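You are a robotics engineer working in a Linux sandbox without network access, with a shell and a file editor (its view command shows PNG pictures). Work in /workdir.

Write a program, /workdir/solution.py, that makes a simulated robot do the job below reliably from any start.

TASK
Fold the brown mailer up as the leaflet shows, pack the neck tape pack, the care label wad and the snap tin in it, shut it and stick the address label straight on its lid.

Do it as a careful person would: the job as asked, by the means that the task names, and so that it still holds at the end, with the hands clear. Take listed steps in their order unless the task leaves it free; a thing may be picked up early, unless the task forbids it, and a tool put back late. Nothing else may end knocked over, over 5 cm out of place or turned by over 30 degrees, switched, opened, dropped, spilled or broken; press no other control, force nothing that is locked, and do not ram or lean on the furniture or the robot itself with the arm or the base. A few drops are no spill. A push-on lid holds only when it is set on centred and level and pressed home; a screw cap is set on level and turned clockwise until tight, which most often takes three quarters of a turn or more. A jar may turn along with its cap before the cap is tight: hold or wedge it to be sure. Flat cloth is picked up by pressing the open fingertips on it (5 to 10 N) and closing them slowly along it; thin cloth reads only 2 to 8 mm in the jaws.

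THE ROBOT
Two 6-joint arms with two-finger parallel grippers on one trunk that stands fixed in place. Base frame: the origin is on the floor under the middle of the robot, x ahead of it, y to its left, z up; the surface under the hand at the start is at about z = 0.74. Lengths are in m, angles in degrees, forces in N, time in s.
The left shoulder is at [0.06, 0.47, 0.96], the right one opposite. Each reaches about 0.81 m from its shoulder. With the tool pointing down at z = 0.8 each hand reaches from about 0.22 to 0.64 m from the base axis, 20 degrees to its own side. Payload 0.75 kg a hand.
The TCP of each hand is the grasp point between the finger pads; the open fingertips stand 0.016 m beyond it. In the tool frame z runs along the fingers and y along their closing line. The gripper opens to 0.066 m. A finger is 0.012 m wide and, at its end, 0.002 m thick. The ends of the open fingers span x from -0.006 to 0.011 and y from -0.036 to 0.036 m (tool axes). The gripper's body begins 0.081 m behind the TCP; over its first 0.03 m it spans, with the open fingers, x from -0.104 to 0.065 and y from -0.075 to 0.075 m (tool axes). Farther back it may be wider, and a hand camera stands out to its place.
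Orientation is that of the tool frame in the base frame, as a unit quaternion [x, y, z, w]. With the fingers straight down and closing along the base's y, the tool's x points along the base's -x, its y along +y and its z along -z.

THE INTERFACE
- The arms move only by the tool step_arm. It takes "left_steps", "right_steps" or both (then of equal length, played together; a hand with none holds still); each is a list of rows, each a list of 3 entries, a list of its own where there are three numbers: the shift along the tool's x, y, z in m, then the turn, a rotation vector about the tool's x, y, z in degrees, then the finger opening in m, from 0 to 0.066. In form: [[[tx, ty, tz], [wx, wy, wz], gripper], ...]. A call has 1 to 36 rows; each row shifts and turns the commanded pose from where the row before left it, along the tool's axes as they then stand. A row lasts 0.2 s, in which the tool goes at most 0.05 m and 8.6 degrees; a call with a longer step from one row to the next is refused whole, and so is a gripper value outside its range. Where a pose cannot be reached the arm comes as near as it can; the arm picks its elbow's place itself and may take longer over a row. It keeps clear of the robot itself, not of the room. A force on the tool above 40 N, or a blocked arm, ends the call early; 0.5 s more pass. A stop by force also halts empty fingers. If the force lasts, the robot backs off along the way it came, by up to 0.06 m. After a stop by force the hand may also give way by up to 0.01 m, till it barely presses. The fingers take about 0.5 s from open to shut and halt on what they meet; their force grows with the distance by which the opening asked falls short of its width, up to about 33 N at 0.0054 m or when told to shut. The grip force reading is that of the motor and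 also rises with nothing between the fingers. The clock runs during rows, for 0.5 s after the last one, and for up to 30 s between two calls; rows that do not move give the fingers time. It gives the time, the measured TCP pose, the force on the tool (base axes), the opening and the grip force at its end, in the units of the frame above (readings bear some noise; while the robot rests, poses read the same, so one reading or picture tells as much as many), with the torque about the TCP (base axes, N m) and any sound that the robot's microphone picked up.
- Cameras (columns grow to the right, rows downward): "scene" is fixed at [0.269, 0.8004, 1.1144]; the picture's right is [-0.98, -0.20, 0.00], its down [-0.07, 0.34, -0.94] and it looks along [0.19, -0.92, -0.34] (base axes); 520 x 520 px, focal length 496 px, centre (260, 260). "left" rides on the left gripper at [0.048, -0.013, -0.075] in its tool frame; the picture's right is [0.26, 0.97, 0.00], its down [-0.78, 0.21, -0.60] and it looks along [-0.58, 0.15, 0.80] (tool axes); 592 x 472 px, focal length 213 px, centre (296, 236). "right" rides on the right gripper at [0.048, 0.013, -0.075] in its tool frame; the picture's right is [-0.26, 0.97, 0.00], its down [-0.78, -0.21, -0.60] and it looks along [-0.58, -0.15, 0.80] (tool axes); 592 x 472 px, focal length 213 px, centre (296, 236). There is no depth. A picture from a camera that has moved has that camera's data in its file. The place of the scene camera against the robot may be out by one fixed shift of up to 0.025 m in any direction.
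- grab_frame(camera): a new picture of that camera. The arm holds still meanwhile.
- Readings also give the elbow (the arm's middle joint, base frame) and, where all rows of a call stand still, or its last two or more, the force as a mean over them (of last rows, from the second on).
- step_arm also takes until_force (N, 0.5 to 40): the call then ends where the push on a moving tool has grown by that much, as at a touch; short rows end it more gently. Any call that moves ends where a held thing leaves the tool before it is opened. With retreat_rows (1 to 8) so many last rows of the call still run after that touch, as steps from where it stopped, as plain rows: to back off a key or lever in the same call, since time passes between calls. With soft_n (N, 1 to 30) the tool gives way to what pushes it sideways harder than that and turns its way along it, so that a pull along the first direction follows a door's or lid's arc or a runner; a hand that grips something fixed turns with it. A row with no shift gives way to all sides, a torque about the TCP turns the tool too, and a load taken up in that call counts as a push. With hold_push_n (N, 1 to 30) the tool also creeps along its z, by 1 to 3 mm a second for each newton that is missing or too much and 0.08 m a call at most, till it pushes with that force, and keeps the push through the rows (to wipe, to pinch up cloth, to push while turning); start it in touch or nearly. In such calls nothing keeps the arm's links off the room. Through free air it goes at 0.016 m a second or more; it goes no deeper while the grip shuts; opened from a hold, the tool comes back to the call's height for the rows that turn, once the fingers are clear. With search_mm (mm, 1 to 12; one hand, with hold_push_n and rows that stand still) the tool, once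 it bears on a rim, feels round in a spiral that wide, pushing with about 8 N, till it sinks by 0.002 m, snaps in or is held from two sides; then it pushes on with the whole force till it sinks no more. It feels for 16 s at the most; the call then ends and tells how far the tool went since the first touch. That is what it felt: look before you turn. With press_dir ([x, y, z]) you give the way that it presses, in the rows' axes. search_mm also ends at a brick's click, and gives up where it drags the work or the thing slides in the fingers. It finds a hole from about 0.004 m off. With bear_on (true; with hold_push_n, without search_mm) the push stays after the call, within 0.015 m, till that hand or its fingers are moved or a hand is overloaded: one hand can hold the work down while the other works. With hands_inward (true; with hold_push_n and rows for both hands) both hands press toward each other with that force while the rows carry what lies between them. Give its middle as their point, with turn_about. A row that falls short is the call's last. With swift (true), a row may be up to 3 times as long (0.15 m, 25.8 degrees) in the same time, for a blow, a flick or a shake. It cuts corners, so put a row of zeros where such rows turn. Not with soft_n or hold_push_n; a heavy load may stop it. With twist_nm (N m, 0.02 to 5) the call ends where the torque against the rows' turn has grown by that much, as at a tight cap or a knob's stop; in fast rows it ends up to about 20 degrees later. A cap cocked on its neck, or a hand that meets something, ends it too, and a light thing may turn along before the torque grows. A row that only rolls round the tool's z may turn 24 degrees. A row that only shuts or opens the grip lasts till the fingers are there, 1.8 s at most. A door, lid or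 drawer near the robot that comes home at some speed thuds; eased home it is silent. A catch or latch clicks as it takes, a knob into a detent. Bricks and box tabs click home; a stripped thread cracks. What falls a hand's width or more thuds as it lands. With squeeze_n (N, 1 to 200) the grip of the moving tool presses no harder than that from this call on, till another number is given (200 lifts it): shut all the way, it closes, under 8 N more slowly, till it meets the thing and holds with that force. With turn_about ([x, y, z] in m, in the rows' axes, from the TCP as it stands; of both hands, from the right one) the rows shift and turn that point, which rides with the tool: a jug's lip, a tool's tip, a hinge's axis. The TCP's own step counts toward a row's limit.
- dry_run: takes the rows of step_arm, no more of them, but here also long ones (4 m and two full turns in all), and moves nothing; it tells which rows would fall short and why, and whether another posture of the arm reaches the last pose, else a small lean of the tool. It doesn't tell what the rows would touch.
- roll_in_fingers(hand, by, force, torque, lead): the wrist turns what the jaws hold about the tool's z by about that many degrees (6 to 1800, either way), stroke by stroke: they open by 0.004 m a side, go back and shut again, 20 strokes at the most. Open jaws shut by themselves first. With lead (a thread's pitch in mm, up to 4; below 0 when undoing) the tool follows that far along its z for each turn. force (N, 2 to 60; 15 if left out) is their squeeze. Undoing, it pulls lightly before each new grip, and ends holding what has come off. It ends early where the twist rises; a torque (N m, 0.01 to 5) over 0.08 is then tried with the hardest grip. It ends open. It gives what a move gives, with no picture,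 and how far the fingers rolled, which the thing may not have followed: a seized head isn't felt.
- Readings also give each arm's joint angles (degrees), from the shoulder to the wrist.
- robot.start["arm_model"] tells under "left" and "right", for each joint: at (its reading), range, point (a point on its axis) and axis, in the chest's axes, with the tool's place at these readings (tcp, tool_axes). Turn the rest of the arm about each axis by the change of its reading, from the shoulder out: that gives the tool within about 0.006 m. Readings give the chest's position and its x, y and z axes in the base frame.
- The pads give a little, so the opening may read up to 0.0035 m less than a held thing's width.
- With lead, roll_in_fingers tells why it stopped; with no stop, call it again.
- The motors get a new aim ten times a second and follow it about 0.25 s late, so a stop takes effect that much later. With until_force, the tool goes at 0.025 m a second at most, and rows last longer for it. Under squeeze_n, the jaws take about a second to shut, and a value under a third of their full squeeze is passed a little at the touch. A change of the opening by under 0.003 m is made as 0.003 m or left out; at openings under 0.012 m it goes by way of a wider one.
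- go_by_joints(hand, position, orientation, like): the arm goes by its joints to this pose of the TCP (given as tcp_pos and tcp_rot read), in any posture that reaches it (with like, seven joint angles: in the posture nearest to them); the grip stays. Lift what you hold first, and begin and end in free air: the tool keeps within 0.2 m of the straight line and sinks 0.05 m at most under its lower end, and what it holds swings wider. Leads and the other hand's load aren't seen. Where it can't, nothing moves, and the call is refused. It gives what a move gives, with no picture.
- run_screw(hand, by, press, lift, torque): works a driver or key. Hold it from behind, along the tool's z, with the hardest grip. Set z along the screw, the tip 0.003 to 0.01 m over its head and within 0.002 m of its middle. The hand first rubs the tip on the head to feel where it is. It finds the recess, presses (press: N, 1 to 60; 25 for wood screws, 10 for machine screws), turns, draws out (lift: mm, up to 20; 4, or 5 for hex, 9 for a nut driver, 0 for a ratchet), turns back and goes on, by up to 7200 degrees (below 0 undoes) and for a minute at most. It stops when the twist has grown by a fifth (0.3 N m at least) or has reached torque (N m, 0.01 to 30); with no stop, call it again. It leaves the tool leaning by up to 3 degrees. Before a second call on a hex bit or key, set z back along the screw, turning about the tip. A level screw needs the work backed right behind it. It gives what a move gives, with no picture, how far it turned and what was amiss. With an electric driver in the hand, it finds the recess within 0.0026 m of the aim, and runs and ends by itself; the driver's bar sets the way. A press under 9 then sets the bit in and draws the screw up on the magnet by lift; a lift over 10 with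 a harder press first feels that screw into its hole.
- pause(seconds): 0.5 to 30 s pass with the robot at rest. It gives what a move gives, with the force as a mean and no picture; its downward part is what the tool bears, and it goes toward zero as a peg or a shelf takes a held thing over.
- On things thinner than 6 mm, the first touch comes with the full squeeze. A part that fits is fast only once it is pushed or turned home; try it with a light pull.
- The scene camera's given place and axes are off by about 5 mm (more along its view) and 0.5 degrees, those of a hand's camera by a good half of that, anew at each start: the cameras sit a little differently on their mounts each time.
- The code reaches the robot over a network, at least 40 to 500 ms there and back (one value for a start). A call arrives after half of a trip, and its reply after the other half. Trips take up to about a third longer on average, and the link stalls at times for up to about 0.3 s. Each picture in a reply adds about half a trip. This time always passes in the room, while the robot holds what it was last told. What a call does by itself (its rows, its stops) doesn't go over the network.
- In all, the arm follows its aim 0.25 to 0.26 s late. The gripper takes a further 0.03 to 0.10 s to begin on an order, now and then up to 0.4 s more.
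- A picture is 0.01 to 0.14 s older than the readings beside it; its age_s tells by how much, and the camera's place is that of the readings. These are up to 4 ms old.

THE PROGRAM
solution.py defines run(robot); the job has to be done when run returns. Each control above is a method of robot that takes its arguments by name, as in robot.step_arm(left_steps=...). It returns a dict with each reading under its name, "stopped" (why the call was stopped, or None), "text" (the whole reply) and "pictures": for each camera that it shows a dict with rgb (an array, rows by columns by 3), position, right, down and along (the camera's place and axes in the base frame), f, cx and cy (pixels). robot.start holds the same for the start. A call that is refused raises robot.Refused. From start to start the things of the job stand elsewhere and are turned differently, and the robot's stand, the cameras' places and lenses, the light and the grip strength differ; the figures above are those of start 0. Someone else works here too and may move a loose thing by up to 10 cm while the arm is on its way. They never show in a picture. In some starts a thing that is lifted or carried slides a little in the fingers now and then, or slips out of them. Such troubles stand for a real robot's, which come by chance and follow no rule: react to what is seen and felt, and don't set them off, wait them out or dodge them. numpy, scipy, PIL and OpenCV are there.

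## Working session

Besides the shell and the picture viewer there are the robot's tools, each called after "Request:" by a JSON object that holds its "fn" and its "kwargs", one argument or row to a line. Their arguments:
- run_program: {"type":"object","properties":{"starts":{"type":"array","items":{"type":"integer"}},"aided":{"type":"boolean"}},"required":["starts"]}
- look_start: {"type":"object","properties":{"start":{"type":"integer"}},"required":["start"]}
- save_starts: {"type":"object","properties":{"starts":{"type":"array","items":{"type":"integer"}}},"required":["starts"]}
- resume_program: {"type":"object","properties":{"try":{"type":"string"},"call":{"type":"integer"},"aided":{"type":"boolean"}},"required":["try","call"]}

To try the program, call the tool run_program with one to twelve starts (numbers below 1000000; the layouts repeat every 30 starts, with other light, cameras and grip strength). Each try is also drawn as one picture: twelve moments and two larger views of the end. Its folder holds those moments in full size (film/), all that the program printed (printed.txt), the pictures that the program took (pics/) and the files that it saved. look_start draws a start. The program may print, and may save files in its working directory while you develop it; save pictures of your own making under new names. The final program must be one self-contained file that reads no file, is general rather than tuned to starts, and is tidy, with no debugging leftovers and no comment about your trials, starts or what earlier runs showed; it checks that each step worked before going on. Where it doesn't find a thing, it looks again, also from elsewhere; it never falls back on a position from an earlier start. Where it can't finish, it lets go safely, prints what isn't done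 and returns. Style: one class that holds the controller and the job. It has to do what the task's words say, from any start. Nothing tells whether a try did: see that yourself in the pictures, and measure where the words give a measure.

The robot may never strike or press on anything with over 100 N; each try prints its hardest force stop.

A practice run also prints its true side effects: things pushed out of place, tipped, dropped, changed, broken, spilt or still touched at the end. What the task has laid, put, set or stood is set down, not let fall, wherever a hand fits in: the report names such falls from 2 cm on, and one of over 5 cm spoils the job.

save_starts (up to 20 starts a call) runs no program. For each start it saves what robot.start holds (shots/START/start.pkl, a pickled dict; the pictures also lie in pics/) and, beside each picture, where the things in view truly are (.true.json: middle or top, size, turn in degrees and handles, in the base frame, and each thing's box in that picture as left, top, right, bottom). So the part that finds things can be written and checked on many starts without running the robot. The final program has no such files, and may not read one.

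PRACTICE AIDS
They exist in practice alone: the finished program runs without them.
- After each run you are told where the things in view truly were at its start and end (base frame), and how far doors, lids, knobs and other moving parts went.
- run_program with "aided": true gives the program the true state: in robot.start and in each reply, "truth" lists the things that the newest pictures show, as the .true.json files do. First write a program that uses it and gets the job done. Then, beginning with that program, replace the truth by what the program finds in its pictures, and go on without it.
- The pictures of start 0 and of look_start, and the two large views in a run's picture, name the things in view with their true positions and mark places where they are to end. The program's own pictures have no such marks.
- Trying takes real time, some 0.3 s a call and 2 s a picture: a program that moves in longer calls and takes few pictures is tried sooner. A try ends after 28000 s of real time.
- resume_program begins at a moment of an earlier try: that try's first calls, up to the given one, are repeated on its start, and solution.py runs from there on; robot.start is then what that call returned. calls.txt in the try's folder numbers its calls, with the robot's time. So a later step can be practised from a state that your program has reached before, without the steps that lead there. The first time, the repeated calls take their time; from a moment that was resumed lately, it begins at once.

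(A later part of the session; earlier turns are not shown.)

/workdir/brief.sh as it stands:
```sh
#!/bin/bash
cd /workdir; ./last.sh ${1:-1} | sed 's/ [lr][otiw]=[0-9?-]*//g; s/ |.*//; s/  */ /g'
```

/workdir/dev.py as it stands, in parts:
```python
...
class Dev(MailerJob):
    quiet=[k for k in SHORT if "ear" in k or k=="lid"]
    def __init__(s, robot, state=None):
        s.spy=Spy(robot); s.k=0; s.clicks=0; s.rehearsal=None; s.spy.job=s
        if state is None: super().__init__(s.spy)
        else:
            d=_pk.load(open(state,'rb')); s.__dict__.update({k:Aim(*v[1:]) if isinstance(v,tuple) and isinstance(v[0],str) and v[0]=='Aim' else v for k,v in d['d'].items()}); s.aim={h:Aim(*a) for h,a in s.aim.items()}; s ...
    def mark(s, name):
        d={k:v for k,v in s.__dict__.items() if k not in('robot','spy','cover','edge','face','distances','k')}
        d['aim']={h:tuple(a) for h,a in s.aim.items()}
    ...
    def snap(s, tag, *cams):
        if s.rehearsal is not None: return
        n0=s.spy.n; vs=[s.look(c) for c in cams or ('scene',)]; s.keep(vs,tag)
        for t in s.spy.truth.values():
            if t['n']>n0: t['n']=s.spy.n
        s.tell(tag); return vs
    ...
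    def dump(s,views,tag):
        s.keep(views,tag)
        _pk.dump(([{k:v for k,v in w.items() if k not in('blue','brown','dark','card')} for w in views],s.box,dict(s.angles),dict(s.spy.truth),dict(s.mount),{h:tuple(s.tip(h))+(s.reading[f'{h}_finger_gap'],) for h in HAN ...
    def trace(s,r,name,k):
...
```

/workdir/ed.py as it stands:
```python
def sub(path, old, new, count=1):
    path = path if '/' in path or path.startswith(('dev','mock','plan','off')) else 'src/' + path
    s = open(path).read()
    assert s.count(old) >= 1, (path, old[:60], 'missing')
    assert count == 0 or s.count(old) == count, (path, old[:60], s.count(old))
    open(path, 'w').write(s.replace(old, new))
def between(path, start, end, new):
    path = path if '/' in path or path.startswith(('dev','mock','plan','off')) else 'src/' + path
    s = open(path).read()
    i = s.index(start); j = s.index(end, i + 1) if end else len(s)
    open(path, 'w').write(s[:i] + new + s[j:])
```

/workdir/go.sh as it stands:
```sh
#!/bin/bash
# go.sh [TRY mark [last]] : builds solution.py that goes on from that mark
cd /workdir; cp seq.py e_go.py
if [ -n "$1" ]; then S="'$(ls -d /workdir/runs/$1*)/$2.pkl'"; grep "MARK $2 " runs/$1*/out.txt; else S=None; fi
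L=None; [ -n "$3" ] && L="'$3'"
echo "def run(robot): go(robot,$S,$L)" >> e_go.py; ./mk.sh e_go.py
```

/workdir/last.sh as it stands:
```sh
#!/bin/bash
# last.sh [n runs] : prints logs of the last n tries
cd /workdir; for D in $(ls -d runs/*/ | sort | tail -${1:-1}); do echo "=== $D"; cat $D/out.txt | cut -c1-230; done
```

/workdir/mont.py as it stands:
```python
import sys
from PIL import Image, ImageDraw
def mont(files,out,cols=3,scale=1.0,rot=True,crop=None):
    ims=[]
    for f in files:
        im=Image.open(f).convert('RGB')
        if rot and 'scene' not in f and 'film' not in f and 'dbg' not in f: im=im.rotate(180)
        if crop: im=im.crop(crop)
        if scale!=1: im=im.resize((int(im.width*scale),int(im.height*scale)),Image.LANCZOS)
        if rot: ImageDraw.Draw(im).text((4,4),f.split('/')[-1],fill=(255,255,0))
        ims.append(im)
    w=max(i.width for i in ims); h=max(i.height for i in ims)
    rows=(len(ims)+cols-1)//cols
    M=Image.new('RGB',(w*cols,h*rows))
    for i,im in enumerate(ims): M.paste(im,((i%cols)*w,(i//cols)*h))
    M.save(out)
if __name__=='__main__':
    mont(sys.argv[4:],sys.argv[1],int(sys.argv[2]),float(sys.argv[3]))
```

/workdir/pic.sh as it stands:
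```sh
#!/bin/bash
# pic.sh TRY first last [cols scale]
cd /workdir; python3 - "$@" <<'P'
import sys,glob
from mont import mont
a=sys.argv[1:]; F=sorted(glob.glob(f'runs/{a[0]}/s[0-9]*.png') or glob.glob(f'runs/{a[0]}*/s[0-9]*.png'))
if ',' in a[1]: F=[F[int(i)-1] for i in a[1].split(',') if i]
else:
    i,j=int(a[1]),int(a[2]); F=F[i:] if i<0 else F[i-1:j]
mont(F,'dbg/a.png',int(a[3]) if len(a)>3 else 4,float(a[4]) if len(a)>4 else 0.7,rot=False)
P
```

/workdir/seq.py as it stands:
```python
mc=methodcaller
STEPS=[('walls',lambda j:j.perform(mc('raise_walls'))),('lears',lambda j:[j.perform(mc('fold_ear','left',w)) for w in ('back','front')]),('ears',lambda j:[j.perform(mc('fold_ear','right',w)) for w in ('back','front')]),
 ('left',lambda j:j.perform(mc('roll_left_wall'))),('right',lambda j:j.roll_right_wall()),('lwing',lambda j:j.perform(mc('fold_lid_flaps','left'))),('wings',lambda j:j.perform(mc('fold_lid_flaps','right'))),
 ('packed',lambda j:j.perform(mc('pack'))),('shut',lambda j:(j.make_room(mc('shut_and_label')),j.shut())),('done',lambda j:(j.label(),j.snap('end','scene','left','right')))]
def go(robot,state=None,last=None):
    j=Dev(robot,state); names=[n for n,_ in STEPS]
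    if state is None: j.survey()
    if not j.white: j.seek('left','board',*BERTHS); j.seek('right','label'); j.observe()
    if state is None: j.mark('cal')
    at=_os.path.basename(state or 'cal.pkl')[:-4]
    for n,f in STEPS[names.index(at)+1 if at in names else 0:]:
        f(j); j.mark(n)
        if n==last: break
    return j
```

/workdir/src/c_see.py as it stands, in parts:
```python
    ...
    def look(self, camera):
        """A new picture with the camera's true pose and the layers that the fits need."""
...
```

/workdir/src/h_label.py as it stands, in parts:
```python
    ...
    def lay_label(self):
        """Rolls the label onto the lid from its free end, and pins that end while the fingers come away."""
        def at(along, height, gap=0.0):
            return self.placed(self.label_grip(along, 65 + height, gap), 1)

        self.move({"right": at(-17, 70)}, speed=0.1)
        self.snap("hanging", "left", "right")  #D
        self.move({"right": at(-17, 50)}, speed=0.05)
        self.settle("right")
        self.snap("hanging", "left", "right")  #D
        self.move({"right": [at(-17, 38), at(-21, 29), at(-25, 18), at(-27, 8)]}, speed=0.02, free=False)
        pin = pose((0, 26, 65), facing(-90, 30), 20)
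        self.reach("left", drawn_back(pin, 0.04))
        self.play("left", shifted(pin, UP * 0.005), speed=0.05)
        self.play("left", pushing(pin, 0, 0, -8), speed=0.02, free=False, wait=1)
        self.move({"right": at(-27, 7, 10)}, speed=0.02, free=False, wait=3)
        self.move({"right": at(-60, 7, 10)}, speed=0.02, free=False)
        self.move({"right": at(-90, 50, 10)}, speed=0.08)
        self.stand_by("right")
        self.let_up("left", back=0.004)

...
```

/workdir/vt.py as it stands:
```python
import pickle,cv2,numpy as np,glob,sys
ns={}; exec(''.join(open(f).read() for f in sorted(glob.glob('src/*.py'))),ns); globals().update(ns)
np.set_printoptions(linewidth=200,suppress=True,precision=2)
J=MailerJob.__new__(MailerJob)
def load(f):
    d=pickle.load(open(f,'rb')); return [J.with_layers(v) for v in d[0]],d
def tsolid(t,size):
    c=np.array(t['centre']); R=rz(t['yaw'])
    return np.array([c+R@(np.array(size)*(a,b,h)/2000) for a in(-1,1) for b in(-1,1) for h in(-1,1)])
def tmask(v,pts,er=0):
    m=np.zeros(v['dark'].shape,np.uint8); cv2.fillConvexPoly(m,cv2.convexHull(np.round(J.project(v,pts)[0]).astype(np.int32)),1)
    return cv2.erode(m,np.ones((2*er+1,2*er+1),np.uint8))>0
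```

Request:
{"fn": "resume_program", "kwargs": {
  "try": "087_start8",
  "call": 383,
  "aided": true
}}

```text
start 8: the program ran to its end; ended at 1087 s after 198 calls; force stops 0; side effects: none; picture: runs/098_start8/film.png
truly, at the start (base frame, m): brown mailer middle [0.306, -0.032, 0.741], turned -86.0 degrees; neck tape pack middle [0.463, 0.302, 0.756], turned 174.0 degrees; brown mailer inside top [0.31, -0.031, 0.743], turned -86.0 degrees; care label wad middle [0.471, 0.439, 0.757], turned -179.0 degrees; snap tin middle [0.463, 0.373, 0.757], turned 177.0 degrees; address label middle [0.412, -0.296, 0.816], turned -70.0 degrees; trim board middle [0.467, 0.37, 0.744], turned 177.0 degrees; brown mailer back wall middle [0.394, -0.026, 0.741], turned to -0.0 degrees (shut 90.0, open 0.0); brown mailer right back ear middle [0.4, -0.141, 0.741], turned to 0.0 degrees (shut 90.0, open 0.0); brown mailer right outer wall middle [0.314, -0.156, 0.741], turned to -0.0 degrees (shut 90.0, open 0.0); brown mailer lid middle [0.48, -0.021, 0.741], turned to -0.0 degrees (shut 90.0, open 0.0); brown mailer front wall middle [0.219, -0.037, 0.741], turned to 0.0 degrees (shut 90.0, open 0.0); brown mailer left back ear middle [0.385, 0.089, 0.741], turned to 0.0 degrees (shut 90.0, open 0.0); brown mailer left outer wall middle [0.298, 0.093, 0.741], turned to -0.0 degrees (shut 90.0, open 0.0); brown mailer right wall top middle [0.317, -0.191, 0.741], turned to 0.0 degrees (shut 90.0, open 0.0); brown mailer right lid wing middle [0.488, -0.126, 0.741], turned to 0.0 degrees (shut 90.0, open 0.0)
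truly, at the end (base frame, m): address label middle [0.348, 0.038, 0.804], turned -88.0 degrees; brown mailer left wall top middle [0.339, 0.133, 0.805], turned to 81.9 degrees (shut 90.0, open 0.0); brown mailer right wall top middle [0.349, -0.047, 0.805], turned to 81.8 degrees (shut 90.0, open 0.0); brown mailer left outer wall middle [0.339, 0.136, 0.773], turned to 89.6 degrees (shut 90.0, open 0.0); brown mailer left inner wall middle [0.339, 0.129, 0.774], turned to 97.4 degrees (shut 90.0, open 0.0); brown mailer right outer wall middle [0.349, -0.05, 0.773], turned to 89.6 degrees (shut 90.0, open 0.0); brown mailer right inner wall middle [0.348, -0.043, 0.774], turned to 97.5 degrees (shut 90.0, open 0.0); label feeder middle [0.469, -0.275, 0.777], turned -71.0 degrees; brown mailer lid middle [0.344, 0.043, 0.802], turned to 91.3 degrees (shut 90.0, open 0.0); brown mailer front wall middle [0.287, 0.04, 0.773], turned to 89.3 degrees (shut 90.0, open 0.0); brown mailer tuck flap middle [0.29, 0.04, 0.772], turned to 88.3 degrees (shut 90.0, open 0.0); trim board middle [0.467, 0.37, 0.744], turned 177.0 degrees; pressing cloth middle [0.47, -0.509, 0.762], its own corners [[0.421, -0.591, 0.75], [0.524, -0.583, 0.748], [0.528, -0.434, 0.767], [0.391, -0.445, 0.796]], 35% lying open; cloth dish middle [0.47, -0.52, 0.752], turned -90.0 degrees
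truly, parts that move: brown mailer back wall turns from 90 (shut) to 0 (open) degrees: -0 at the start, -0 to 91.2 on the way, 91.1 at the end; brown mailer right back ear turns from 90 (shut) to 0 (open) degrees: 0 at the start, 0 to 0 on the way, 0 at the end; brown mailer right outer wall turns from 90 (shut) to 0 (open) degrees: -0 at the start, -0 to 89.7 on the way, 89.6 at the end; brown mailer lid turns from 90 (shut) to 0 (open) degrees: -0 at the start, -29.4 to 91.4 on the way, 91.3 at the end; brown mailer front wall turns from 90 (shut) to 0 (open) degrees: 0 at the start, 0 to 90.1 on the way, 89.3 at the end; brown mailer left back ear turns from 90 (shut) to 0 (open) degrees: 0 at the start, 0 to 0 on the way, 0 at the end; brown mailer left outer wall turns from 90 (shut) to 0 (open) degrees: -0 at the start, -0 to 89.6 on the way, 89.6 at the end; brown mailer right wall top turns from 90 (shut) to 0 (open) degrees: 0 at the start, 0 to 81.8 on the way, 81.8 at the end
```

```bash
cd /workdir; ./brief.sh | grep -v "aim \[" | tail -42
```

```text
[415] find neck tape pack [1.0, 1.0] [330.7 -29.1 0.6] err [-0.3 -0.1 0.6] (0.751, 0, 0)
 in box neck tape pack [ 3.4 -44.4] -0.5005461923128394
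[419] find care label wad [1.0, 0.44] [467.7 439.5 1. ] err [-3.3 0.5 0. ] (0.757, 0, 0)
[423] find care label wad [1.0, 0.4] [468.5 439.9 1.2] err [-2.5 0.9 0.2] (0.757, 0, 0)
 held care label wad 17 27.3
[434] down box [0.331, 0.018, 0.741] 1 t0 F=90 B=90 T=60?
[439] find care label wad [1.0, 1.0] [326.9 67.1 0.6] err [-1.1 -0.9 0.6] (0.752, 0, 0)
 in box care label wad [ 1.5 51.9] -0.5005461923128394
[442] find snap tin [1.0, 0.99] [460.3 375.5 9.2] err [-2.7 2.5 12.2] (0.757, 0, 0)
[445] find snap tin [1.0, 0.79] [460.3 375.2 4.3] err [-2.7 2.3 7.3] (0.757, 0, 0)
 held snap tin 17 41.7
[458] down box [0.331, 0.018, 0.741] 1 t0 F=90 B=90 T=60?
[463] find snap tin [1.0, 0.66] [329.2 20.6 -5.6] err [-0.8 -1.4 56.4] (0.752, 0, 0)
 in box snap tin [2.8 5.3] -6.688046192312839
[467] see box [0.331, 0.017, 0.741] 1 t0 F=90? B=90? T=60
 fit 1.34 [327.4 13.5 1. ] {}
MARK packed call 467 t 919.8
 shift [327.4 13.5 1. ] [340. 40. 5.]
 pinch front wall 2.4
[479] see box [0.345, 0.041, 0.741] 4 t0 F=90? B=90? T=60
 fit 1.36 [342.3 37.1 4.7] {}
 STAGE 'shut_and_label') [342.3 37.1 4.7] ('left ease', 14)
[488] drawn box [0.345, 0.041, 0.741] 4 t0 F=90 B=91 T=60
[491] over box [0.345, 0.041, 0.742] 4 t0 F=90 B=91 T=60
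[494] shutting box [0.345, 0.04, 0.741] 4 t0 F=90 B=91 T=78
[497] shutting box [0.345, 0.041, 0.741] 4 t0 F=90 B=90? T=113
[500] shutting box [0.347, 0.041, 0.741] 3 t0 F=90 B=90? T=107
[503] shutting box [0.347, 0.041, 0.741] 3 t0 F=89 B=91 T=97
[506] shutting box [0.347, 0.041, 0.741] 3 t0 F=89 B=91? T=88
[514] see box [0.346, 0.042, 0.741] 3 t0 F=89 B=91? T=88
 fit 1.08 [343.4 37.6 3.2] {'lid': 88.8}
[516] see box [0.346, 0.042, 0.741] 3 t0 F=89 B=91 T=88
 fit 1.1 [343.3 37.6 3.1] {}
MARK shut call 516 t 996.1
[518] find label [1.0, 0.49] [ 410.7 -297.6 110. ] err [-1.3 -1.6 0. ] (0.816, 0, 0)
[529] hanging box [0.346, 0.042, 0.741] 3 t0 F=89 B=91? T=88
[535] hanging box [0.346, 0.042, 0.741] 3 t0 F=89 B=91? T=88
[576] see box [0.346, 0.042, 0.741] 3 t0 F=89 B=91? T=88
 fit 1.04 [340. 38.5 2.8] {}
[578] find label [1.0, 1.0] [345.8 32.9 92.4] err [-2.2 -5.1 0.4] (0.804, 2, 0)
[581] end box [0.346, 0.042, 0.741] 3 t0 F=89 B=91 T=88
MARK done call 581 t 1084.9
```

```bash
cd /workdir && sed -i 's/^J=MailerJob.__new__(MailerJob)/J=MailerJob.__new__(MailerJob); J.prepare_model(); MailerJob.found=lambda *a:None/' vt.py; ./pic.sh 098 -11 0 4 0.72
```

```text
(no output)
```

View /workdir/dbg/a.png

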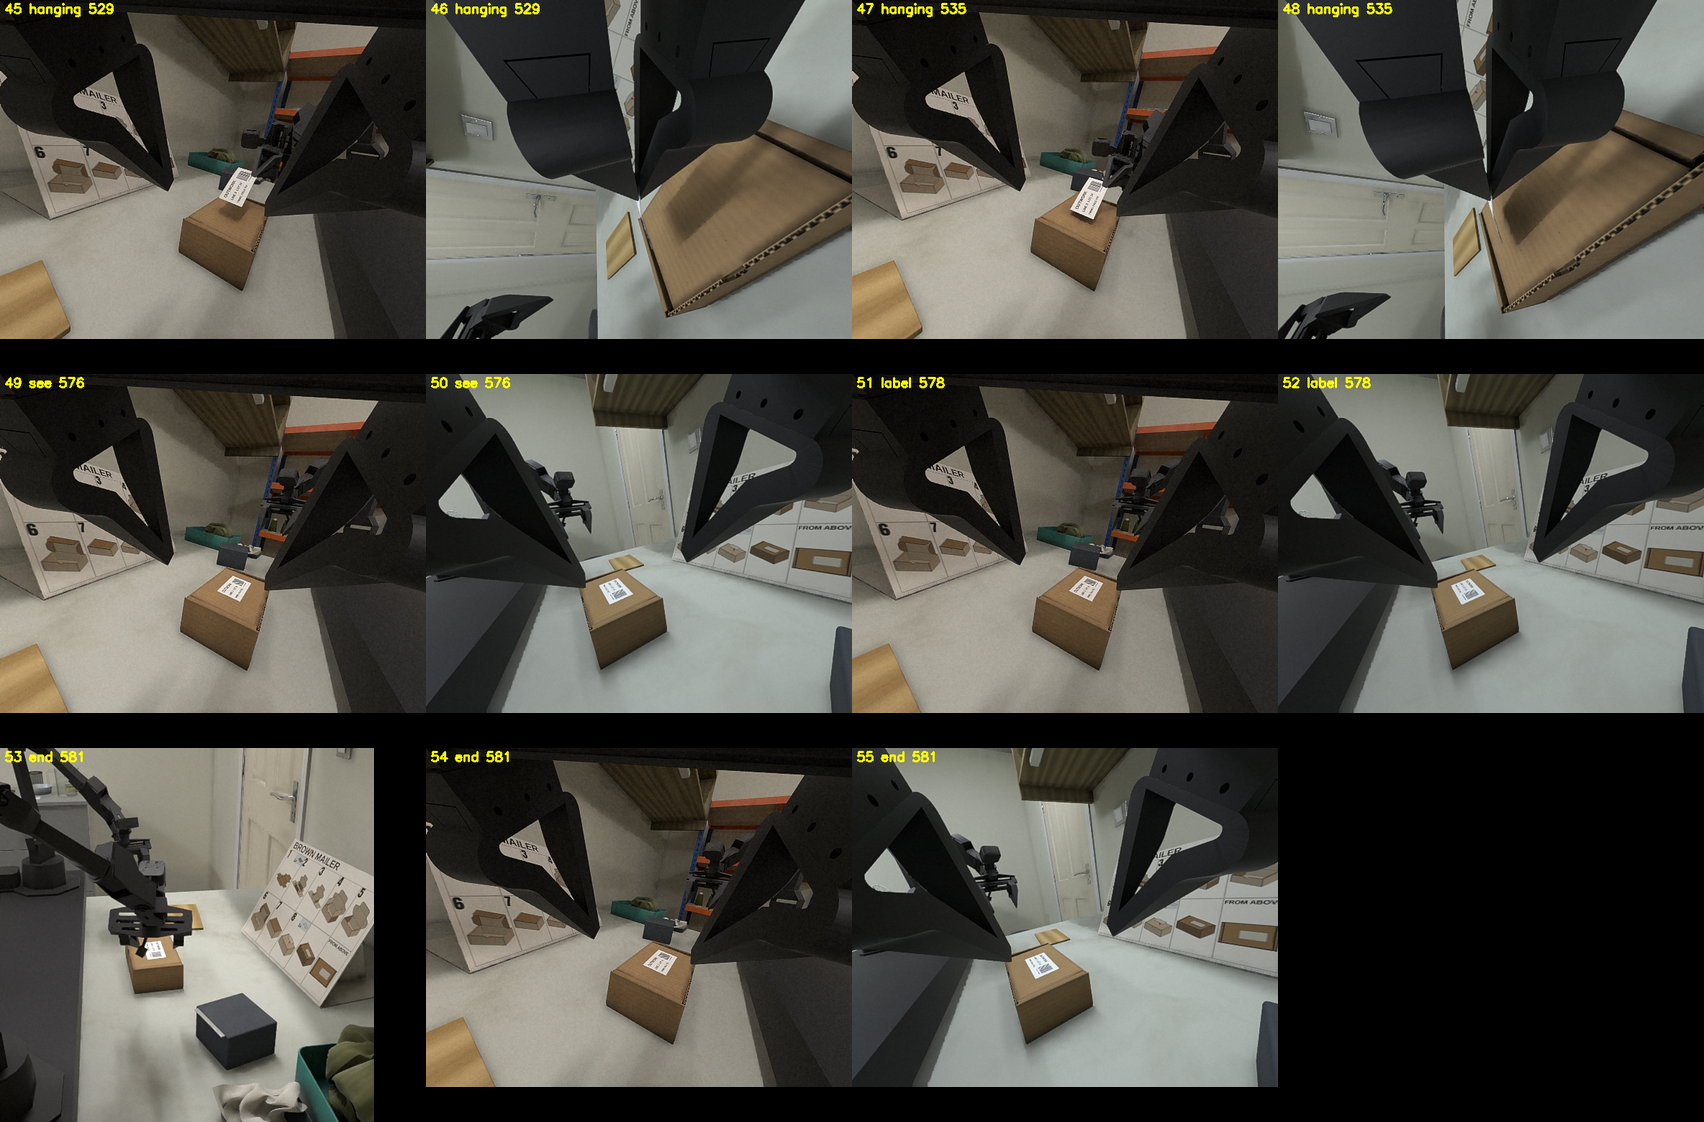

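```bash
cd /workdir && python3 - <<'E'
from ed import *
sub('h_label.py','''        self.snap("hanging", "left", "right")  #D
''','''        self.rehearsal is None and self.dump([self.look("left")], "hang")  #D
''',2)
sub('dev.py','''dict(s.spy.truth),dict(s.mount),{h:tuple''','''dict(s.spy.truth),dict(s.mount),dict(s.white),{h:tuple''')
sub('dev.py','''if "ear" in k or k=="lid"]''','''if False]''')
E
./go.sh
```

```text
(no output)
```

Request:
{"fn": "run_program", "kwargs": {
  "starts": [1,2,3,4,11,12,17],
  "aided": true
}}

```text
start 1: the program ran to its end; ended at 1034 s after 459 calls; force stops 1, the hardest at 40 N; side effects: none; picture: runs/099_start1/film.png
truly, at the start (base frame, m): brown mailer middle [0.312, 0.146, 0.741], turned -114.0 degrees; neck tape pack middle [0.315, 0.462, 0.756], turned 74.0 degrees; brown mailer inside top [0.315, 0.145, 0.743], turned -114.0 degrees; care label wad middle [0.449, 0.43, 0.757], turned 81.0 degrees; snap tin middle [0.385, 0.449, 0.757], turned 77.0 degrees; address label middle [0.401, -0.204, 0.816], turned -92.0 degrees; brown mailer right outer wall middle [0.261, 0.032, 0.741], turned to -0.0 degrees (shut 90.0, open 0.0); brown mailer right wall top middle [0.246, 0.0, 0.741], turned to 0.0 degrees (shut 90.0, open 0.0); brown mailer right back ear middle [0.344, 0.006, 0.741], turned to 0.0 degrees (shut 90.0, open 0.0); brown mailer right inner wall middle [0.232, -0.031, 0.741], turned to 0.0 degrees (shut 90.0, open 0.0); brown mailer right front ear middle [0.186, 0.077, 0.741], turned to -0.0 degrees (shut 90.0, open 0.0); brown mailer back wall middle [0.392, 0.111, 0.741], turned to -0.0 degrees (shut 90.0, open 0.0); brown mailer right lid wing middle [0.428, -0.021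, 0.741], turned to 0.0 degrees (shut 90.0, open 0.0); trim board middle [0.381, 0.446, 0.744], turned 77.0 degrees; brown mailer front wall middle [0.231, 0.182, 0.741], turned to 0.0 degrees (shut 90.0, open 0.0); brown mailer lid middle [0.471, 0.075, 0.741], turned to -0.0 degrees (shut 90.0, open 0.0)
truly, at the end (base frame, m): brown mailer middle [0.32, 0.037, 0.741], turned -90.0 degrees; neck tape pack middle [0.315, 0.462, 0.756], turned 74.0 degrees; brown mailer inside top [0.324, 0.037, 0.743], turned -90.0 degrees; care label wad middle [0.449, 0.43, 0.757], turned 81.0 degrees; snap tin middle [0.385, 0.449, 0.757], turned 77.0 degrees; address label middle [0.401, -0.204, 0.816], turned -92.0 degrees; brown mailer right wall top middle [0.32, -0.053, 0.806], turned to 69.5 degrees (shut 90.0, open 0.0); brown mailer right lid wing middle [0.402, -0.068, 0.853], turned to 0.1 degrees (shut 90.0, open 0.0); brown mailer right inner wall middle [0.32, -0.049, 0.776], turned to 109.1 degrees (shut 90.0, open 0.0); brown mailer right outer wall middle [0.32, -0.056, 0.773], turned to 89.9 degrees (shut 90.0, open 0.0); brown mailer lid middle [0.402, 0.037, 0.853], turned to -28.6 degrees (shut 90.0, open 0.0); brown mailer left lid wing middle [0.398, 0.142, 0.855], turned to 11.8 degrees (shut 90.0, open 0.0); brown mailer left wall top middle [0.319, 0.127, 0.804], turned to 90.9 degrees (shut 90.0, open 0.0); brown mailer front wall middle [0.263, 0.037, 0.773], turned to 89.7 degrees (shut 90.0, open 0.0); brown mailer tuck flap middle [0.441, 0.037, 0.926], turned to 0.0 degrees (shut 90.0, open 0.0); brown mailer back wall middle [0.376, 0.037, 0.773], turned to 90.3 degrees (shut 90.0, open 0.0)
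truly, parts that move: brown mailer right outer wall turns from 90 (shut) to 0 (open) degrees: -0 at the start, -2.4 to 90.1 on the way, 89.9 at the end; brown mailer right wall top turns from 90 (shut) to 0 (open) degrees: 0 at the start, -1.8 to 97.9 on the way, 69.5 at the end; brown mailer right back ear turns from 90 (shut) to 0 (open) degrees: 0 at the start, -44.7 to 145.4 on the way, 89.5 at the end; brown mailer right inner wall turns from 90 (shut) to 0 (open) degrees: 0 at the start, -0.1 to 110.3 on the way, 109.1 at the end; brown mailer right front ear turns from 90 (shut) to 0 (open) degrees: -0 at the start, -59.4 to 142.8 on the way, 89.5 at the end; brown mailer back wall turns from 90 (shut) to 0 (open) degrees: -0 at the start, -0 to 163.4 on the way, 90.3 at the end; brown mailer right lid wing turns from 90 (shut) to 0 (open) degrees: 0 at the start, 0 to 0.1 on the way, 0.1 at the end; brown mailer front wall turns from 90 (shut) to 0 (open) degrees: 0 at the start, 0 to 156.4 on the way, 89.7 at the end

start 2: the program ran to its end; ended at 630 s after 315 calls; force stops 2, the hardest at 40 N; side effects: none; picture: runs/099_start2/film.png
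truly, at the start (base frame, m): brown mailer middle [0.309, 0.042, 0.741], turned -105.0 degrees; neck tape pack middle [0.44, 0.336, 0.756], turned 31.0 degrees; brown mailer inside top [0.313, 0.041, 0.743], turned -105.0 degrees; care label wad middle [0.516, 0.221, 0.757], turned 38.0 degrees; snap tin middle [0.482, 0.279, 0.757], turned 34.0 degrees; address label middle [0.348, -0.357, 0.816], turned -80.0 degrees; brown mailer right back ear middle [0.363, -0.091, 0.741], turned to 0.0 degrees (shut 90.0, open 0.0); brown mailer right outer wall middle [0.277, -0.079, 0.741], turned to -0.0 degrees (shut 90.0, open 0.0); brown mailer right wall top middle [0.268, -0.112, 0.741], turned to 0.0 degrees (shut 90.0, open 0.0); brown mailer back wall middle [0.394, 0.02, 0.741], turned to -0.0 degrees (shut 90.0, open 0.0); brown mailer right lid wing middle [0.451, -0.104, 0.741], turned to 0.0 degrees (shut 90.0, open 0.0); brown mailer right inner wall middle [0.259, -0.145, 0.741], turned to 0.0 degrees (shut 90.0, open 0.0); brown mailer lid middle [0.478, -0.002, 0.741], turned to -0.0 degrees (shut 90.0, open 0.0); brown mailer right front ear middle [0.196, -0.047, 0.741], turned to -0.0 degrees (shut 90.0, open 0.0); brown mailer front wall middle [0.224, 0.065, 0.741], turned to 0.0 degrees (shut 90.0, open 0.0); trim board middle [0.477, 0.279, 0.744], turned 34.0 degrees
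truly, at the end (base frame, m): brown mailer middle [0.323, -0.01, 0.741], turned -87.0 degrees; neck tape pack middle [0.44, 0.336, 0.756], turned 31.0 degrees; brown mailer inside top [0.327, -0.01, 0.743], turned -87.0 degrees; care label wad middle [0.516, 0.221, 0.757], turned 38.0 degrees; address label middle [0.348, -0.357, 0.816], turned -80.0 degrees; brown mailer left wall top middle [0.318, 0.08, 0.806], turned to 69.8 degrees (shut 90.0, open 0.0); brown mailer left lid wing middle [0.399, 0.099, 0.854], turned to 13.2 degrees (shut 90.0, open 0.0); brown mailer left inner wall middle [0.319, 0.076, 0.776], turned to 108.2 degrees (shut 90.0, open 0.0); brown mailer left outer wall middle [0.318, 0.083, 0.773], turned to 89.8 degrees (shut 90.0, open 0.0); brown mailer lid middle [0.409, -0.005, 0.851], turned to -31.1 degrees (shut 90.0, open 0.0); brown mailer front wall middle [0.267, -0.013, 0.773], turned to 90.0 degrees (shut 90.0, open 0.0); brown mailer back wall middle [0.38, -0.007, 0.773], turned to 89.5 degrees (shut 90.0, open 0.0); brown mailer right lid wing middle [0.414, -0.111, 0.852], turned to 1.2 degrees (shut 90.0, open 0.0); brown mailer tuck flap middle [0.452, -0.003, 0.922], turned to 0.0 degrees (shut 90.0, open 0.0); brown mailer right inner wall middle [0.333, -0.204, 0.742], turned to -0.1 degrees (shut 90.0, open 0.0); brown mailer right front ear middle [0.296, -0.103, 0.772], turned to 85.6 degrees (shut 90.0, open 0.0)
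truly, parts that move: brown mailer right back ear turns from 90 (shut) to 0 (open) degrees: 0 at the start, -45.2 to 145.7 on the way, 86.3 at the end; brown mailer right outer wall turns from 90 (shut) to 0 (open) degrees: -0 at the start, -1.1 to 1.1 on the way, 0.1 at the end; brown mailer right wall top turns from 90 (shut) to 0 (open) degrees: 0 at the start, 0 to 1.1 on the way, 0 at the end; brown mailer back wall turns from 90 (shut) to 0 (open) degrees: -0 at the start, -0 to 163.4 on the way, 89.5 at the end; brown mailer right lid wing turns from 90 (shut) to 0 (open) degrees: 0 at the start, 0 to 1.3 on the way, 1.2 at the end; brown mailer right inner wall turns from 90 (shut) to 0 (open) degrees: 0 at the start, -0.4 to 0 on the way, -0.1 at the end; brown mailer lid turns from 90 (shut) to 0 (open) degrees: -0 at the start, -58.4 to 9.9 on the way, -31.1 at the end; brown mailer right front ear turns from 90 (shut) to 0 (open) degrees: -0 at the start, -62.4 to 144.5 on the way, 85.6 at the end

start 3: the program ran to its end; ended at 1374 s after 769 calls; force stops 0; side effects: none; picture: runs/099_start3/film.png
truly, at the start (base frame, m): brown mailer middle [0.351, 0.088, 0.741], turned -71.0 degrees; neck tape pack middle [0.496, 0.459, 0.756], turned 2.0 degrees; brown mailer inside top [0.355, 0.09, 0.743], turned -71.0 degrees; care label wad middle [0.508, 0.322, 0.757], turned 9.0 degrees; snap tin middle [0.506, 0.389, 0.757], turned 5.0 degrees; address label middle [0.362, -0.22, 0.816], turned -67.0 degrees; brown mailer front wall middle [0.268, 0.059, 0.741], turned to 0.0 degrees (shut 90.0, open 0.0); brown mailer right front ear middle [0.307, -0.049, 0.741], turned to -0.0 degrees (shut 90.0, open 0.0); brown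 mailer right outer wall middle [0.392, -0.03, 0.741], turned to -0.0 degrees (shut 90.0, open 0.0); brown mailer right wall top middle [0.403, -0.063, 0.741], turned to 0.0 degrees (shut 90.0, open 0.0); brown mailer left front ear middle [0.231, 0.168, 0.741], turned to -0.0 degrees (shut 90.0, open 0.0); brown mailer right inner wall middle [0.415, -0.095, 0.741], turned to 0.0 degrees (shut 90.0, open 0.0); brown mailer back wall middle [0.434, 0.117, 0.741], turned to -0.0 degrees (shut 90.0, open 0.0); trim board middle [0.502, 0.391, 0.744], turned 5.0 degrees; brown mailer right back ear middle [0.47, 0.008, 0.741], turned to 0.0 degrees (shut 90.0, open 0.0); brown mailer left outer wall middle [0.31, 0.206, 0.741], turned to -0.0 degrees (shut 90.0, open 0.0)
truly, at the end (base frame, m): address label middle [0.351, 0.075, 0.804], turned -84.0 degrees; brown mailer left wall top middle [0.339, 0.168, 0.805], turned to 88.8 degrees (shut 90.0, open 0.0); brown mailer right wall top middle [0.356, -0.012, 0.804], turned to 90.6 degrees (shut 90.0, open 0.0); label feeder middle [0.418, -0.196, 0.777], turned -68.0 degrees; brown mailer left outer wall middle [0.338, 0.171, 0.773], turned to 89.6 degrees (shut 90.0, open 0.0); brown mailer left lid wing middle [0.341, 0.157, 0.779], turned to 95.6 degrees (shut 90.0, open 0.0); brown mailer left inner wall middle [0.339, 0.164, 0.774], turned to 90.5 degrees (shut 90.0, open 0.0); brown mailer right outer wall middle [0.356, -0.015, 0.773], turned to 89.6 degrees (shut 90.0, open 0.0); brown mailer right lid wing middle [0.356, -0.002, 0.779], turned to 94.3 degrees (shut 90.0, open 0.0); brown mailer right inner wall middle [0.356, -0.008, 0.773], turned to 88.8 degrees (shut 90.0, open 0.0); brown mailer lid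 middle [0.348, 0.078, 0.802], turned to 91.4 degrees (shut 90.0, open 0.0); brown mailer front wall middle [0.291, 0.072, 0.773], turned to 89.4 degrees (shut 90.0, open 0.0); brown mailer tuck flap middle [0.294, 0.073, 0.772], turned to 88.2 degrees (shut 90.0, open 0.0); brown mailer back wall middle [0.403, 0.083, 0.773], turned to 91.0 degrees (shut 90.0, open 0.0); trim board middle [0.502, 0.392, 0.744], turned 5.0 degrees; pressing cloth middle [0.47, -0.409, 0.762], its own corners [[0.421, -0.491, 0.75], [0.524, -0.483, 0.748], [0.528, -0.334, 0.767], [0.391, -0.345, 0.796]], 35% lying open
truly, parts that move: brown mailer front wall turns from 90 (shut) to 0 (open) degrees: 0 at the start, 0 to 158.6 on the way, 89.4 at the end; brown mailer right front ear turns from 90 (shut) to 0 (open) degrees: -0 at the start, -65.7 to 143.9 on the way, 89.5 at the end; brown mailer right outer wall turns from 90 (shut) to 0 (open) degrees: -0 at the start, -1.2 to 90.4 on the way, 89.6 at the end; brown mailer right wall top turns from 90 (shut) to 0 (open) degrees: 0 at the start, -0.1 to 97.9 on the way, 90.6 at the end; brown mailer left front ear turns from 90 (shut) to 0 (open) degrees: -0 at the start, -32 to 146.1 on the way, 89.5 at the end; brown mailer right inner wall turns from 90 (shut) to 0 (open) degrees: 0 at the start, -0.1 to 98.9 on the way, 88.8 at the end; brown mailer back wall turns from 90 (shut) to 0 (open) degrees: -0 at the start, -0 to 163.3 on the way, 91 at the end; brown mailer right back ear turns from 90 (shut) to 0 (open) degrees: 0 at the start, -43.7 to 144.1 on the way, 89.5 at the end

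start 4: the program ran to its end; ended at 1593 s after 741 calls; force stops 3, the hardest at 40 N; side effects: none; picture: runs/099_start4/film.png
truly, at the start (base frame, m): brown mailer middle [0.327, 0.123, 0.741], turned -95.0 degrees; neck tape pack middle [0.38, 0.443, 0.756], turned 68.0 degrees; brown mailer inside top [0.331, 0.122, 0.743], turned -95.0 degrees; care label wad middle [0.51, 0.399, 0.757], turned 75.0 degrees; snap tin middle [0.448, 0.424, 0.757], turned 71.0 degrees; address label middle [0.371, -0.257, 0.816], turned -78.0 degrees; brown mailer right outer wall middle [0.316, -0.002, 0.741], turned to -0.0 degrees (shut 90.0, open 0.0); brown mailer right front ear middle [0.23, 0.016, 0.741], turned to -0.0 degrees (shut 90.0, open 0.0); brown mailer right wall top middle [0.313, -0.037, 0.741], turned to 0.0 degrees (shut 90.0, open 0.0); brown mailer right inner wall middle [0.31, -0.071, 0.741], turned to 0.0 degrees (shut 90.0, open 0.0); brown mailer front wall middle [0.239, 0.13, 0.741], turned to 0.0 degrees (shut 90.0, open 0.0); brown mailer right back ear middle [0.403, 0.0, 0.741], turned to 0.0 degrees (shut 90.0, open 0.0); brown mailer back wall middle [0.414, 0.115, 0.741], turned to -0.0 degrees (shut 90.0, open 0.0); brown mailer right lid wing middle [0.492, 0.002, 0.741], turned to 0.0 degrees (shut 90.0, open 0.0); brown mailer left front ear middle [0.25, 0.245, 0.741], turned to -0.0 degrees (shut 90.0, open 0.0); brown mailer left outer wall middle [0.337, 0.247, 0.741], turned to -0.0 degrees (shut 90.0, open 0.0)
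truly, at the end (base frame, m): address label middle [0.323, 0.038, 0.804], turned -83.0 degrees; brown mailer left wall top middle [0.311, 0.128, 0.805], turned to 90.4 degrees (shut 90.0, open 0.0); brown mailer right wall top middle [0.329, -0.052, 0.805], turned to 90.4 degrees (shut 90.0, open 0.0); brown mailer left outer wall middle [0.311, 0.131, 0.773], turned to 89.6 degrees (shut 90.0, open 0.0); brown mailer right outer wall middle [0.33, -0.055, 0.773], turned to 89.6 degrees (shut 90.0, open 0.0); brown mailer left inner wall middle [0.312, 0.124, 0.773], turned to 89.0 degrees (shut 90.0, open 0.0); brown mailer left lid wing middle [0.314, 0.117, 0.779], turned to 95.8 degrees (shut 90.0, open 0.0); brown mailer right lid wing middle [0.329, -0.042, 0.779], turned to 94.5 degrees (shut 90.0, open 0.0); brown mailer right inner wall middle [0.329, -0.048, 0.773], turned to 89.0 degrees (shut 90.0, open 0.0); label feeder middle [0.43, -0.244, 0.777], turned -79.0 degrees; brown mailer lid middle [0.321, 0.038, 0.802], turned to 91.5 degrees (shut 90.0, open 0.0); brown mailer front wall middle [0.264, 0.032, 0.773], turned to 89.4 degrees (shut 90.0, open 0.0); brown mailer tuck flap middle [0.267, 0.033, 0.772], turned to 88.1 degrees (shut 90.0, open 0.0); brown mailer back wall middle [0.376, 0.044, 0.773], turned to 90.9 degrees (shut 90.0, open 0.0); trim board middle [0.444, 0.421, 0.744], turned 71.0 degrees; pressing cloth middle [0.47, -0.459, 0.762], its own corners [[0.421, -0.541, 0.75], [0.524, -0.533, 0.748], [0.528, -0.384, 0.767], [0.391, -0.395, 0.796]], 35% lying open
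truly, parts that move: brown mailer right outer wall turns from 90 (shut) to 0 (open) degrees: -0 at the start, -0.8 to 90.4 on the way, 89.6 at the end; brown mailer right front ear turns from 90 (shut) to 0 (open) degrees: -0 at the start, -67.2 to 143.7 on the way, 89.8 at the end; brown mailer right wall top turns from 90 (shut) to 0 (open) degrees: 0 at the start, -0.5 to 98.1 on the way, 90.4 at the end; brown mailer right inner wall turns from 90 (shut) to 0 (open) degrees: 0 at the start, -0.2 to 100.6 on the way, 89 at the end; brown mailer front wall turns from 90 (shut) to 0 (open) degrees: 0 at the start, 0 to 158.8 on the way, 89.4 at the end; brown mailer right back ear turns from 90 (shut) to 0 (open) degrees: 0 at the start, -43.3 to 146.3 on the way, 89.5 at the end; brown mailer back wall turns from 90 (shut) to 0 (open) degrees: -0 at the start, -0 to 162.7 on the way, 90.9 at the end; brown mailer right lid wing turns from 90 (shut) to 0 (open) degrees: 0 at the start, 0 to 160.2 on the way, 94.5 at the end

start 11: the program ran to its end; ended at 1437 s after 710 calls; force stops 0; side effects: none; picture: runs/099_start11/film.png
truly, at the start (base frame, m): brown mailer middle [0.353, 0.158, 0.741], turned -60.0 degrees; neck tape pack middle [0.31, 0.507, 0.756], turned 52.0 degrees; brown mailer inside top [0.356, 0.16, 0.743], turned -60.0 degrees; care label wad middle [0.423, 0.427, 0.757], turned 59.0 degrees; snap tin middle [0.371, 0.469, 0.757], turned 55.0 degrees; address label middle [0.352, -0.208, 0.816], turned -97.0 degrees; brown mailer right front ear middle [0.336, 0.015, 0.741], turned to -0.0 degrees (shut 90.0, open 0.0); brown mailer front wall middle [0.277, 0.114, 0.741], turned to 0.0 degrees (shut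 90.0, open 0.0); brown mailer right outer wall middle [0.416, 0.05, 0.741], turned to -0.0 degrees (shut 90.0, open 0.0); brown mailer right wall top middle [0.433, 0.02, 0.741], turned to 0.0 degrees (shut 90.0, open 0.0); brown mailer right inner wall middle [0.451, -0.009, 0.741], turned to 0.0 degrees (shut 90.0, open 0.0); brown mailer left front ear middle [0.22, 0.213, 0.741], turned to -0.0 degrees (shut 90.0, open 0.0); brown mailer right back ear middle [0.485, 0.103, 0.741], turned to 0.0 degrees (shut 90.0, open 0.0); label feeder middle [0.412, -0.216, 0.777], turned -97.0 degrees; trim board middle [0.366, 0.467, 0.744], turned 55.0 degrees; brown mailer back wall middle [0.429, 0.203, 0.741], turned to -0.0 degrees (shut 90.0, open 0.0)
truly, at the end (base frame, m): address label middle [0.362, 0.076, 0.804], turned -85.0 degrees; brown mailer left wall top middle [0.35, 0.168, 0.804], turned to 90.6 degrees (shut 90.0, open 0.0); brown mailer right wall top middle [0.366, -0.012, 0.804], turned to 90.8 degrees (shut 90.0, open 0.0); label feeder middle [0.412, -0.215, 0.777], turned -98.0 degrees; brown mailer left outer wall middle [0.35, 0.171, 0.773], turned to 89.6 degrees (shut 90.0, open 0.0); brown mailer left lid wing middle [0.352, 0.158, 0.779], turned to 94.2 degrees (shut 90.0, open 0.0); brown mailer left inner wall middle [0.351, 0.164, 0.773], turned to 88.7 degrees (shut 90.0, open 0.0); brown mailer right outer wall middle [0.366, -0.015, 0.773], turned to 89.6 degrees (shut 90.0, open 0.0); brown mailer right inner wall middle [0.365, -0.008, 0.773], turned to 88.6 degrees (shut 90.0, open 0.0); brown mailer right lid wing middle [0.366, -0.001, 0.779], turned to 95.8 degrees (shut 90.0, open 0.0); brown mailer lid middle [0.358, 0.078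, 0.802], turned to 91.3 degrees (shut 90.0, open 0.0); brown mailer front wall middle [0.301, 0.073, 0.773], turned to 89.2 degrees (shut 90.0, open 0.0); brown mailer tuck flap middle [0.304, 0.074, 0.772], turned to 88.3 degrees (shut 90.0, open 0.0); brown mailer back wall middle [0.414, 0.083, 0.773], turned to 91.1 degrees (shut 90.0, open 0.0); trim board middle [0.366, 0.467, 0.744], turned 55.0 degrees; pressing cloth middle [0.47, -0.409, 0.762], its own corners [[0.421, -0.491, 0.75], [0.524, -0.483, 0.748], [0.528, -0.334, 0.767], [0.391, -0.345, 0.796]], 35% lying open
truly, parts that move: brown mailer right front ear turns from 90 (shut) to 0 (open) degrees: -0 at the start, -62.8 to 143.6 on the way, 89.5 at the end; brown mailer front wall turns from 90 (shut) to 0 (open) degrees: 0 at the start, 0 to 157.7 on the way, 89.2 at the end; brown mailer right outer wall turns from 90 (shut) to 0 (open) degrees: -0 at the start, -1.5 to 90.4 on the way, 89.6 at the end; brown mailer right wall top turns from 90 (shut) to 0 (open) degrees: 0 at the start, -0.1 to 100.1 on the way, 90.8 at the end; brown mailer right inner wall turns from 90 (shut) to 0 (open) degrees: 0 at the start, -0.1 to 99.1 on the way, 88.6 at the end; brown mailer left front ear turns from 90 (shut) to 0 (open) degrees: -0 at the start, -31.1 to 144.3 on the way, 89.5 at the end; brown mailer right back ear turns from 90 (shut) to 0 (open) degrees: 0 at the start, -43.6 to 145 on the way, 89.5 at the end; brown mailer back wall turns from 90 (shut) to 0 (open) degrees: -0 at the start, -0 to 163 on the way, 91.1 at the end

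start 12: the program ran to its end; ended at 837 s after 408 calls; force stops 2, the hardest at 40 N; side effects: none; picture: runs/099_start12/film.png
truly, at the start (base frame, m): brown mailer middle [0.319, 0.144, 0.741], turned -128.0 degrees; neck tape pack middle [0.52, 0.379, 0.756], turned -165.0 degrees; brown mailer inside top [0.322, 0.142, 0.743], turned -128.0 degrees; care label wad middle [0.478, 0.51, 0.757], turned -158.0 degrees; snap tin middle [0.495, 0.445, 0.757], turned -162.0 degrees; address label middle [0.374, -0.208, 0.816], turned -57.0 degrees; brown mailer right outer wall middle [0.243, 0.046, 0.741], turned to -0.0 degrees (shut 90.0, open 0.0); brown mailer right back ear middle [0.317, 0.001, 0.741], turned to 0.0 degrees (shut 90.0, open 0.0); brown mailer right wall top middle [0.221, 0.018, 0.741], turned to 0.0 degrees (shut 90.0, open 0.0); brown mailer right inner wall middle [0.2, -0.009, 0.741], turned to 0.0 degrees (shut 90.0, open 0.0); brown mailer right front ear middle [0.18, 0.107, 0.741], turned to -0.0 degrees (shut 90.0, open 0.0); brown mailer back wall middle [0.389, 0.091, 0.741], turned to -0.0 degrees (shut 90.0, open 0.0); brown mailer front wall middle [0.25, 0.198, 0.741], turned to 0.0 degrees (shut 90.0, open 0.0); brown mailer right lid wing middle [0.393, -0.046, 0.741], turned to 0.0 degrees (shut 90.0, open 0.0); brown mailer lid middle [0.457, 0.038, 0.741], turned to -0.0 degrees (shut 90.0, open 0.0); brown mailer left back ear middle [0.458, 0.182, 0.741], turned to 0.0 degrees (shut 90.0, open 0.0)
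truly, at the end (base frame, m): brown mailer middle [0.331, -0.022, 0.741], turned -119.0 degrees; neck tape pack middle [0.52, 0.379, 0.756], turned -165.0 degrees; brown mailer inside top [0.334, -0.024, 0.743], turned -119.0 degrees; care label wad middle [0.478, 0.51, 0.757], turned -158.0 degrees; snap tin middle [0.495, 0.445, 0.757], turned -162.0 degrees; address label middle [0.374, -0.208, 0.815], turned -57.0 degrees; brown mailer left lid wing middle [0.457, 0.026, 0.853], turned to 14.2 degrees (shut 90.0, open 0.0); brown mailer left inner wall middle [0.396, 0.094, 0.789], turned to 64.0 degrees (shut 90.0, open 0.0); brown mailer left front ear middle [0.348, 0.073, 0.772], turned to 85.9 degrees (shut 90.0, open 0.0); brown mailer left back ear middle [0.406, 0.043, 0.773], turned to 80.9 degrees (shut 90.0, open 0.0); brown mailer left wall top middle [0.406, 0.112, 0.764], turned to 53.8 degrees (shut 90.0, open 0.0); brown mailer right lid wing middle [0.358, -0.159, 0.85], turned to 1.1 degrees (shut 90.0, open 0.0); brown mailer left outer wall middle [0.391, 0.085, 0.751], turned to 17.5 degrees (shut 90.0, open 0.0); brown mailer lid middle [0.41, -0.067, 0.85], turned to -31.5 degrees (shut 90.0, open 0.0); brown mailer right front ear middle [0.257, -0.087, 0.772], turned to 83.6 degrees (shut 90.0, open 0.0); brown mailer front wall middle [0.281, 0.006, 0.773], turned to 89.7 degrees (shut 90.0, open 0.0)
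truly, parts that move: brown mailer right outer wall turns from 90 (shut) to 0 (open) degrees: -0 at the start, -1.8 to 0.8 on the way, 0.2 at the end; brown mailer right back ear turns from 90 (shut) to 0 (open) degrees: 0 at the start, -44.8 to 145.1 on the way, 85.5 at the end; brown mailer right wall top turns from 90 (shut) to 0 (open) degrees: 0 at the start, -0.2 to 1.3 on the way, 0.1 at the end; brown mailer right inner wall turns from 90 (shut) to 0 (open) degrees: 0 at the start, 0 to 0.2 on the way, 0.1 at the end; brown mailer right front ear turns from 90 (shut) to 0 (open) degrees: -0 at the start, -52.2 to 141.8 on the way, 83.6 at the end; brown mailer back wall turns from 90 (shut) to 0 (open) degrees: -0 at the start, -0 to 163.5 on the way, 86.9 at the end; brown mailer front wall turns from 90 (shut) to 0 (open) degrees: 0 at the start, 0 to 155.1 on the way, 89.7 at the end; brown mailer right lid wing turns from 90 (shut) to 0 (open) degrees: 0 at the start, 0 to 2.1 on the way, 1.1 at the end

start 17: the program ran to its end; ended at 917 s after 411 calls; force stops 4, the hardest at 40 N; side effects: none; picture: runs/099_start17/film.png
truly, at the start (base frame, m): brown mailer middle [0.351, 0.128, 0.741], turned -71.0 degrees; neck tape pack middle [0.351, 0.501, 0.756], turned 11.0 degrees; brown mailer inside top [0.355, 0.13, 0.743], turned -71.0 degrees; care label wad middle [0.383, 0.367, 0.757], turned 18.0 degrees; snap tin middle [0.371, 0.433, 0.757], turned 14.0 degrees; address label middle [0.364, -0.214, 0.816], turned -67.0 degrees; brown mailer right front ear middle [0.307, -0.009, 0.741], turned to -0.0 degrees (shut 90.0, open 0.0); brown mailer front wall middle [0.268, 0.099, 0.741], turned to 0.0 degrees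 (shut 90.0, open 0.0); brown mailer right outer wall middle [0.392, 0.01, 0.741], turned to -0.0 degrees (shut 90.0, open 0.0); brown mailer right wall top middle [0.404, -0.023, 0.741], turned to 0.0 degrees (shut 90.0, open 0.0); brown mailer right inner wall middle [0.415, -0.055, 0.741], turned to 0.0 degrees (shut 90.0, open 0.0); trim board middle [0.367, 0.435, 0.744], turned 14.0 degrees; brown mailer left inner wall middle [0.287, 0.311, 0.741], turned to 0.0 degrees (shut 90.0, open 0.0); brown mailer right back ear middle [0.471, 0.048, 0.741], turned to 0.0 degrees (shut 90.0, open 0.0); brown mailer left front ear middle [0.231, 0.208, 0.741], turned to -0.0 degrees (shut 90.0, open 0.0); brown mailer back wall middle [0.434, 0.157, 0.741], turned to -0.0 degrees (shut 90.0, open 0.0)
truly, at the end (base frame, m): brown mailer middle [0.335, -0.027, 0.741], turned -114.0 degrees; neck tape pack middle [0.363, 0.494, 0.756], turned 27.0 degrees; brown mailer inside top [0.339, -0.028, 0.743], turned -114.0 degrees; care label wad middle [0.431, 0.374, 0.757], turned 34.0 degrees; snap tin middle [0.401, 0.434, 0.757], turned 30.0 degrees; address label middle [0.364, -0.214, 0.816], turned -67.0 degrees; brown mailer left lid wing middle [0.454, 0.034, 0.854], turned to 13.6 degrees (shut 90.0, open 0.0); brown mailer left inner wall middle [0.391, 0.096, 0.783], turned to 65.7 degrees (shut 90.0, open 0.0); brown mailer left front ear middle [0.346, 0.071, 0.771], turned to 82.7 degrees (shut 90.0, open 0.0); brown mailer left back ear middle [0.402, 0.043, 0.772], turned to 87.2 degrees (shut 90.0, open 0.0); brown mailer lid middle [0.415, -0.063, 0.851], turned to -31.2 degrees (shut 90.0, open 0.0); brown mailer right lid wing middle [0.372, -0.159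, 0.851], turned to -0.5 degrees (shut 90.0, open 0.0); brown mailer right front ear middle [0.269, -0.099, 0.771], turned to 83.2 degrees (shut 90.0, open 0.0); brown mailer left outer wall middle [0.387, 0.086, 0.749], turned to 12.8 degrees (shut 90.0, open 0.0); brown mailer left wall top middle [0.4, 0.115, 0.759], turned to 57.8 degrees (shut 90.0, open 0.0); brown mailer front wall middle [0.285, -0.004, 0.773], turned to 91.2 degrees (shut 90.0, open 0.0)
truly, parts that move: brown mailer right front ear turns from 90 (shut) to 0 (open) degrees: -0 at the start, -64.9 to 141 on the way, 83.2 at the end; brown mailer front wall turns from 90 (shut) to 0 (open) degrees: 0 at the start, 0 to 158.2 on the way, 91.2 at the end; brown mailer right outer wall turns from 90 (shut) to 0 (open) degrees: -0 at the start, -4.3 to 0.8 on the way, 0 at the end; brown mailer right wall top turns from 90 (shut) to 0 (open) degrees: 0 at the start, -0.2 to 2.1 on the way, -0.1 at the end; brown mailer right inner wall turns from 90 (shut) to 0 (open) degrees: 0 at the start, 0 to 1.1 on the way, 0.1 at the end; brown mailer left inner wall turns from 90 (shut) to 0 (open) degrees: 0 at the start, -0.2 to 111 on the way, 65.7 at the end; brown mailer right back ear turns from 90 (shut) to 0 (open) degrees: 0 at the start, -45.3 to 143.9 on the way, 85 at the end; brown mailer left front ear turns from 90 (shut) to 0 (open) degrees: -0 at the start, -32.2 to 143.9 on the way, 82.7 at the end
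```

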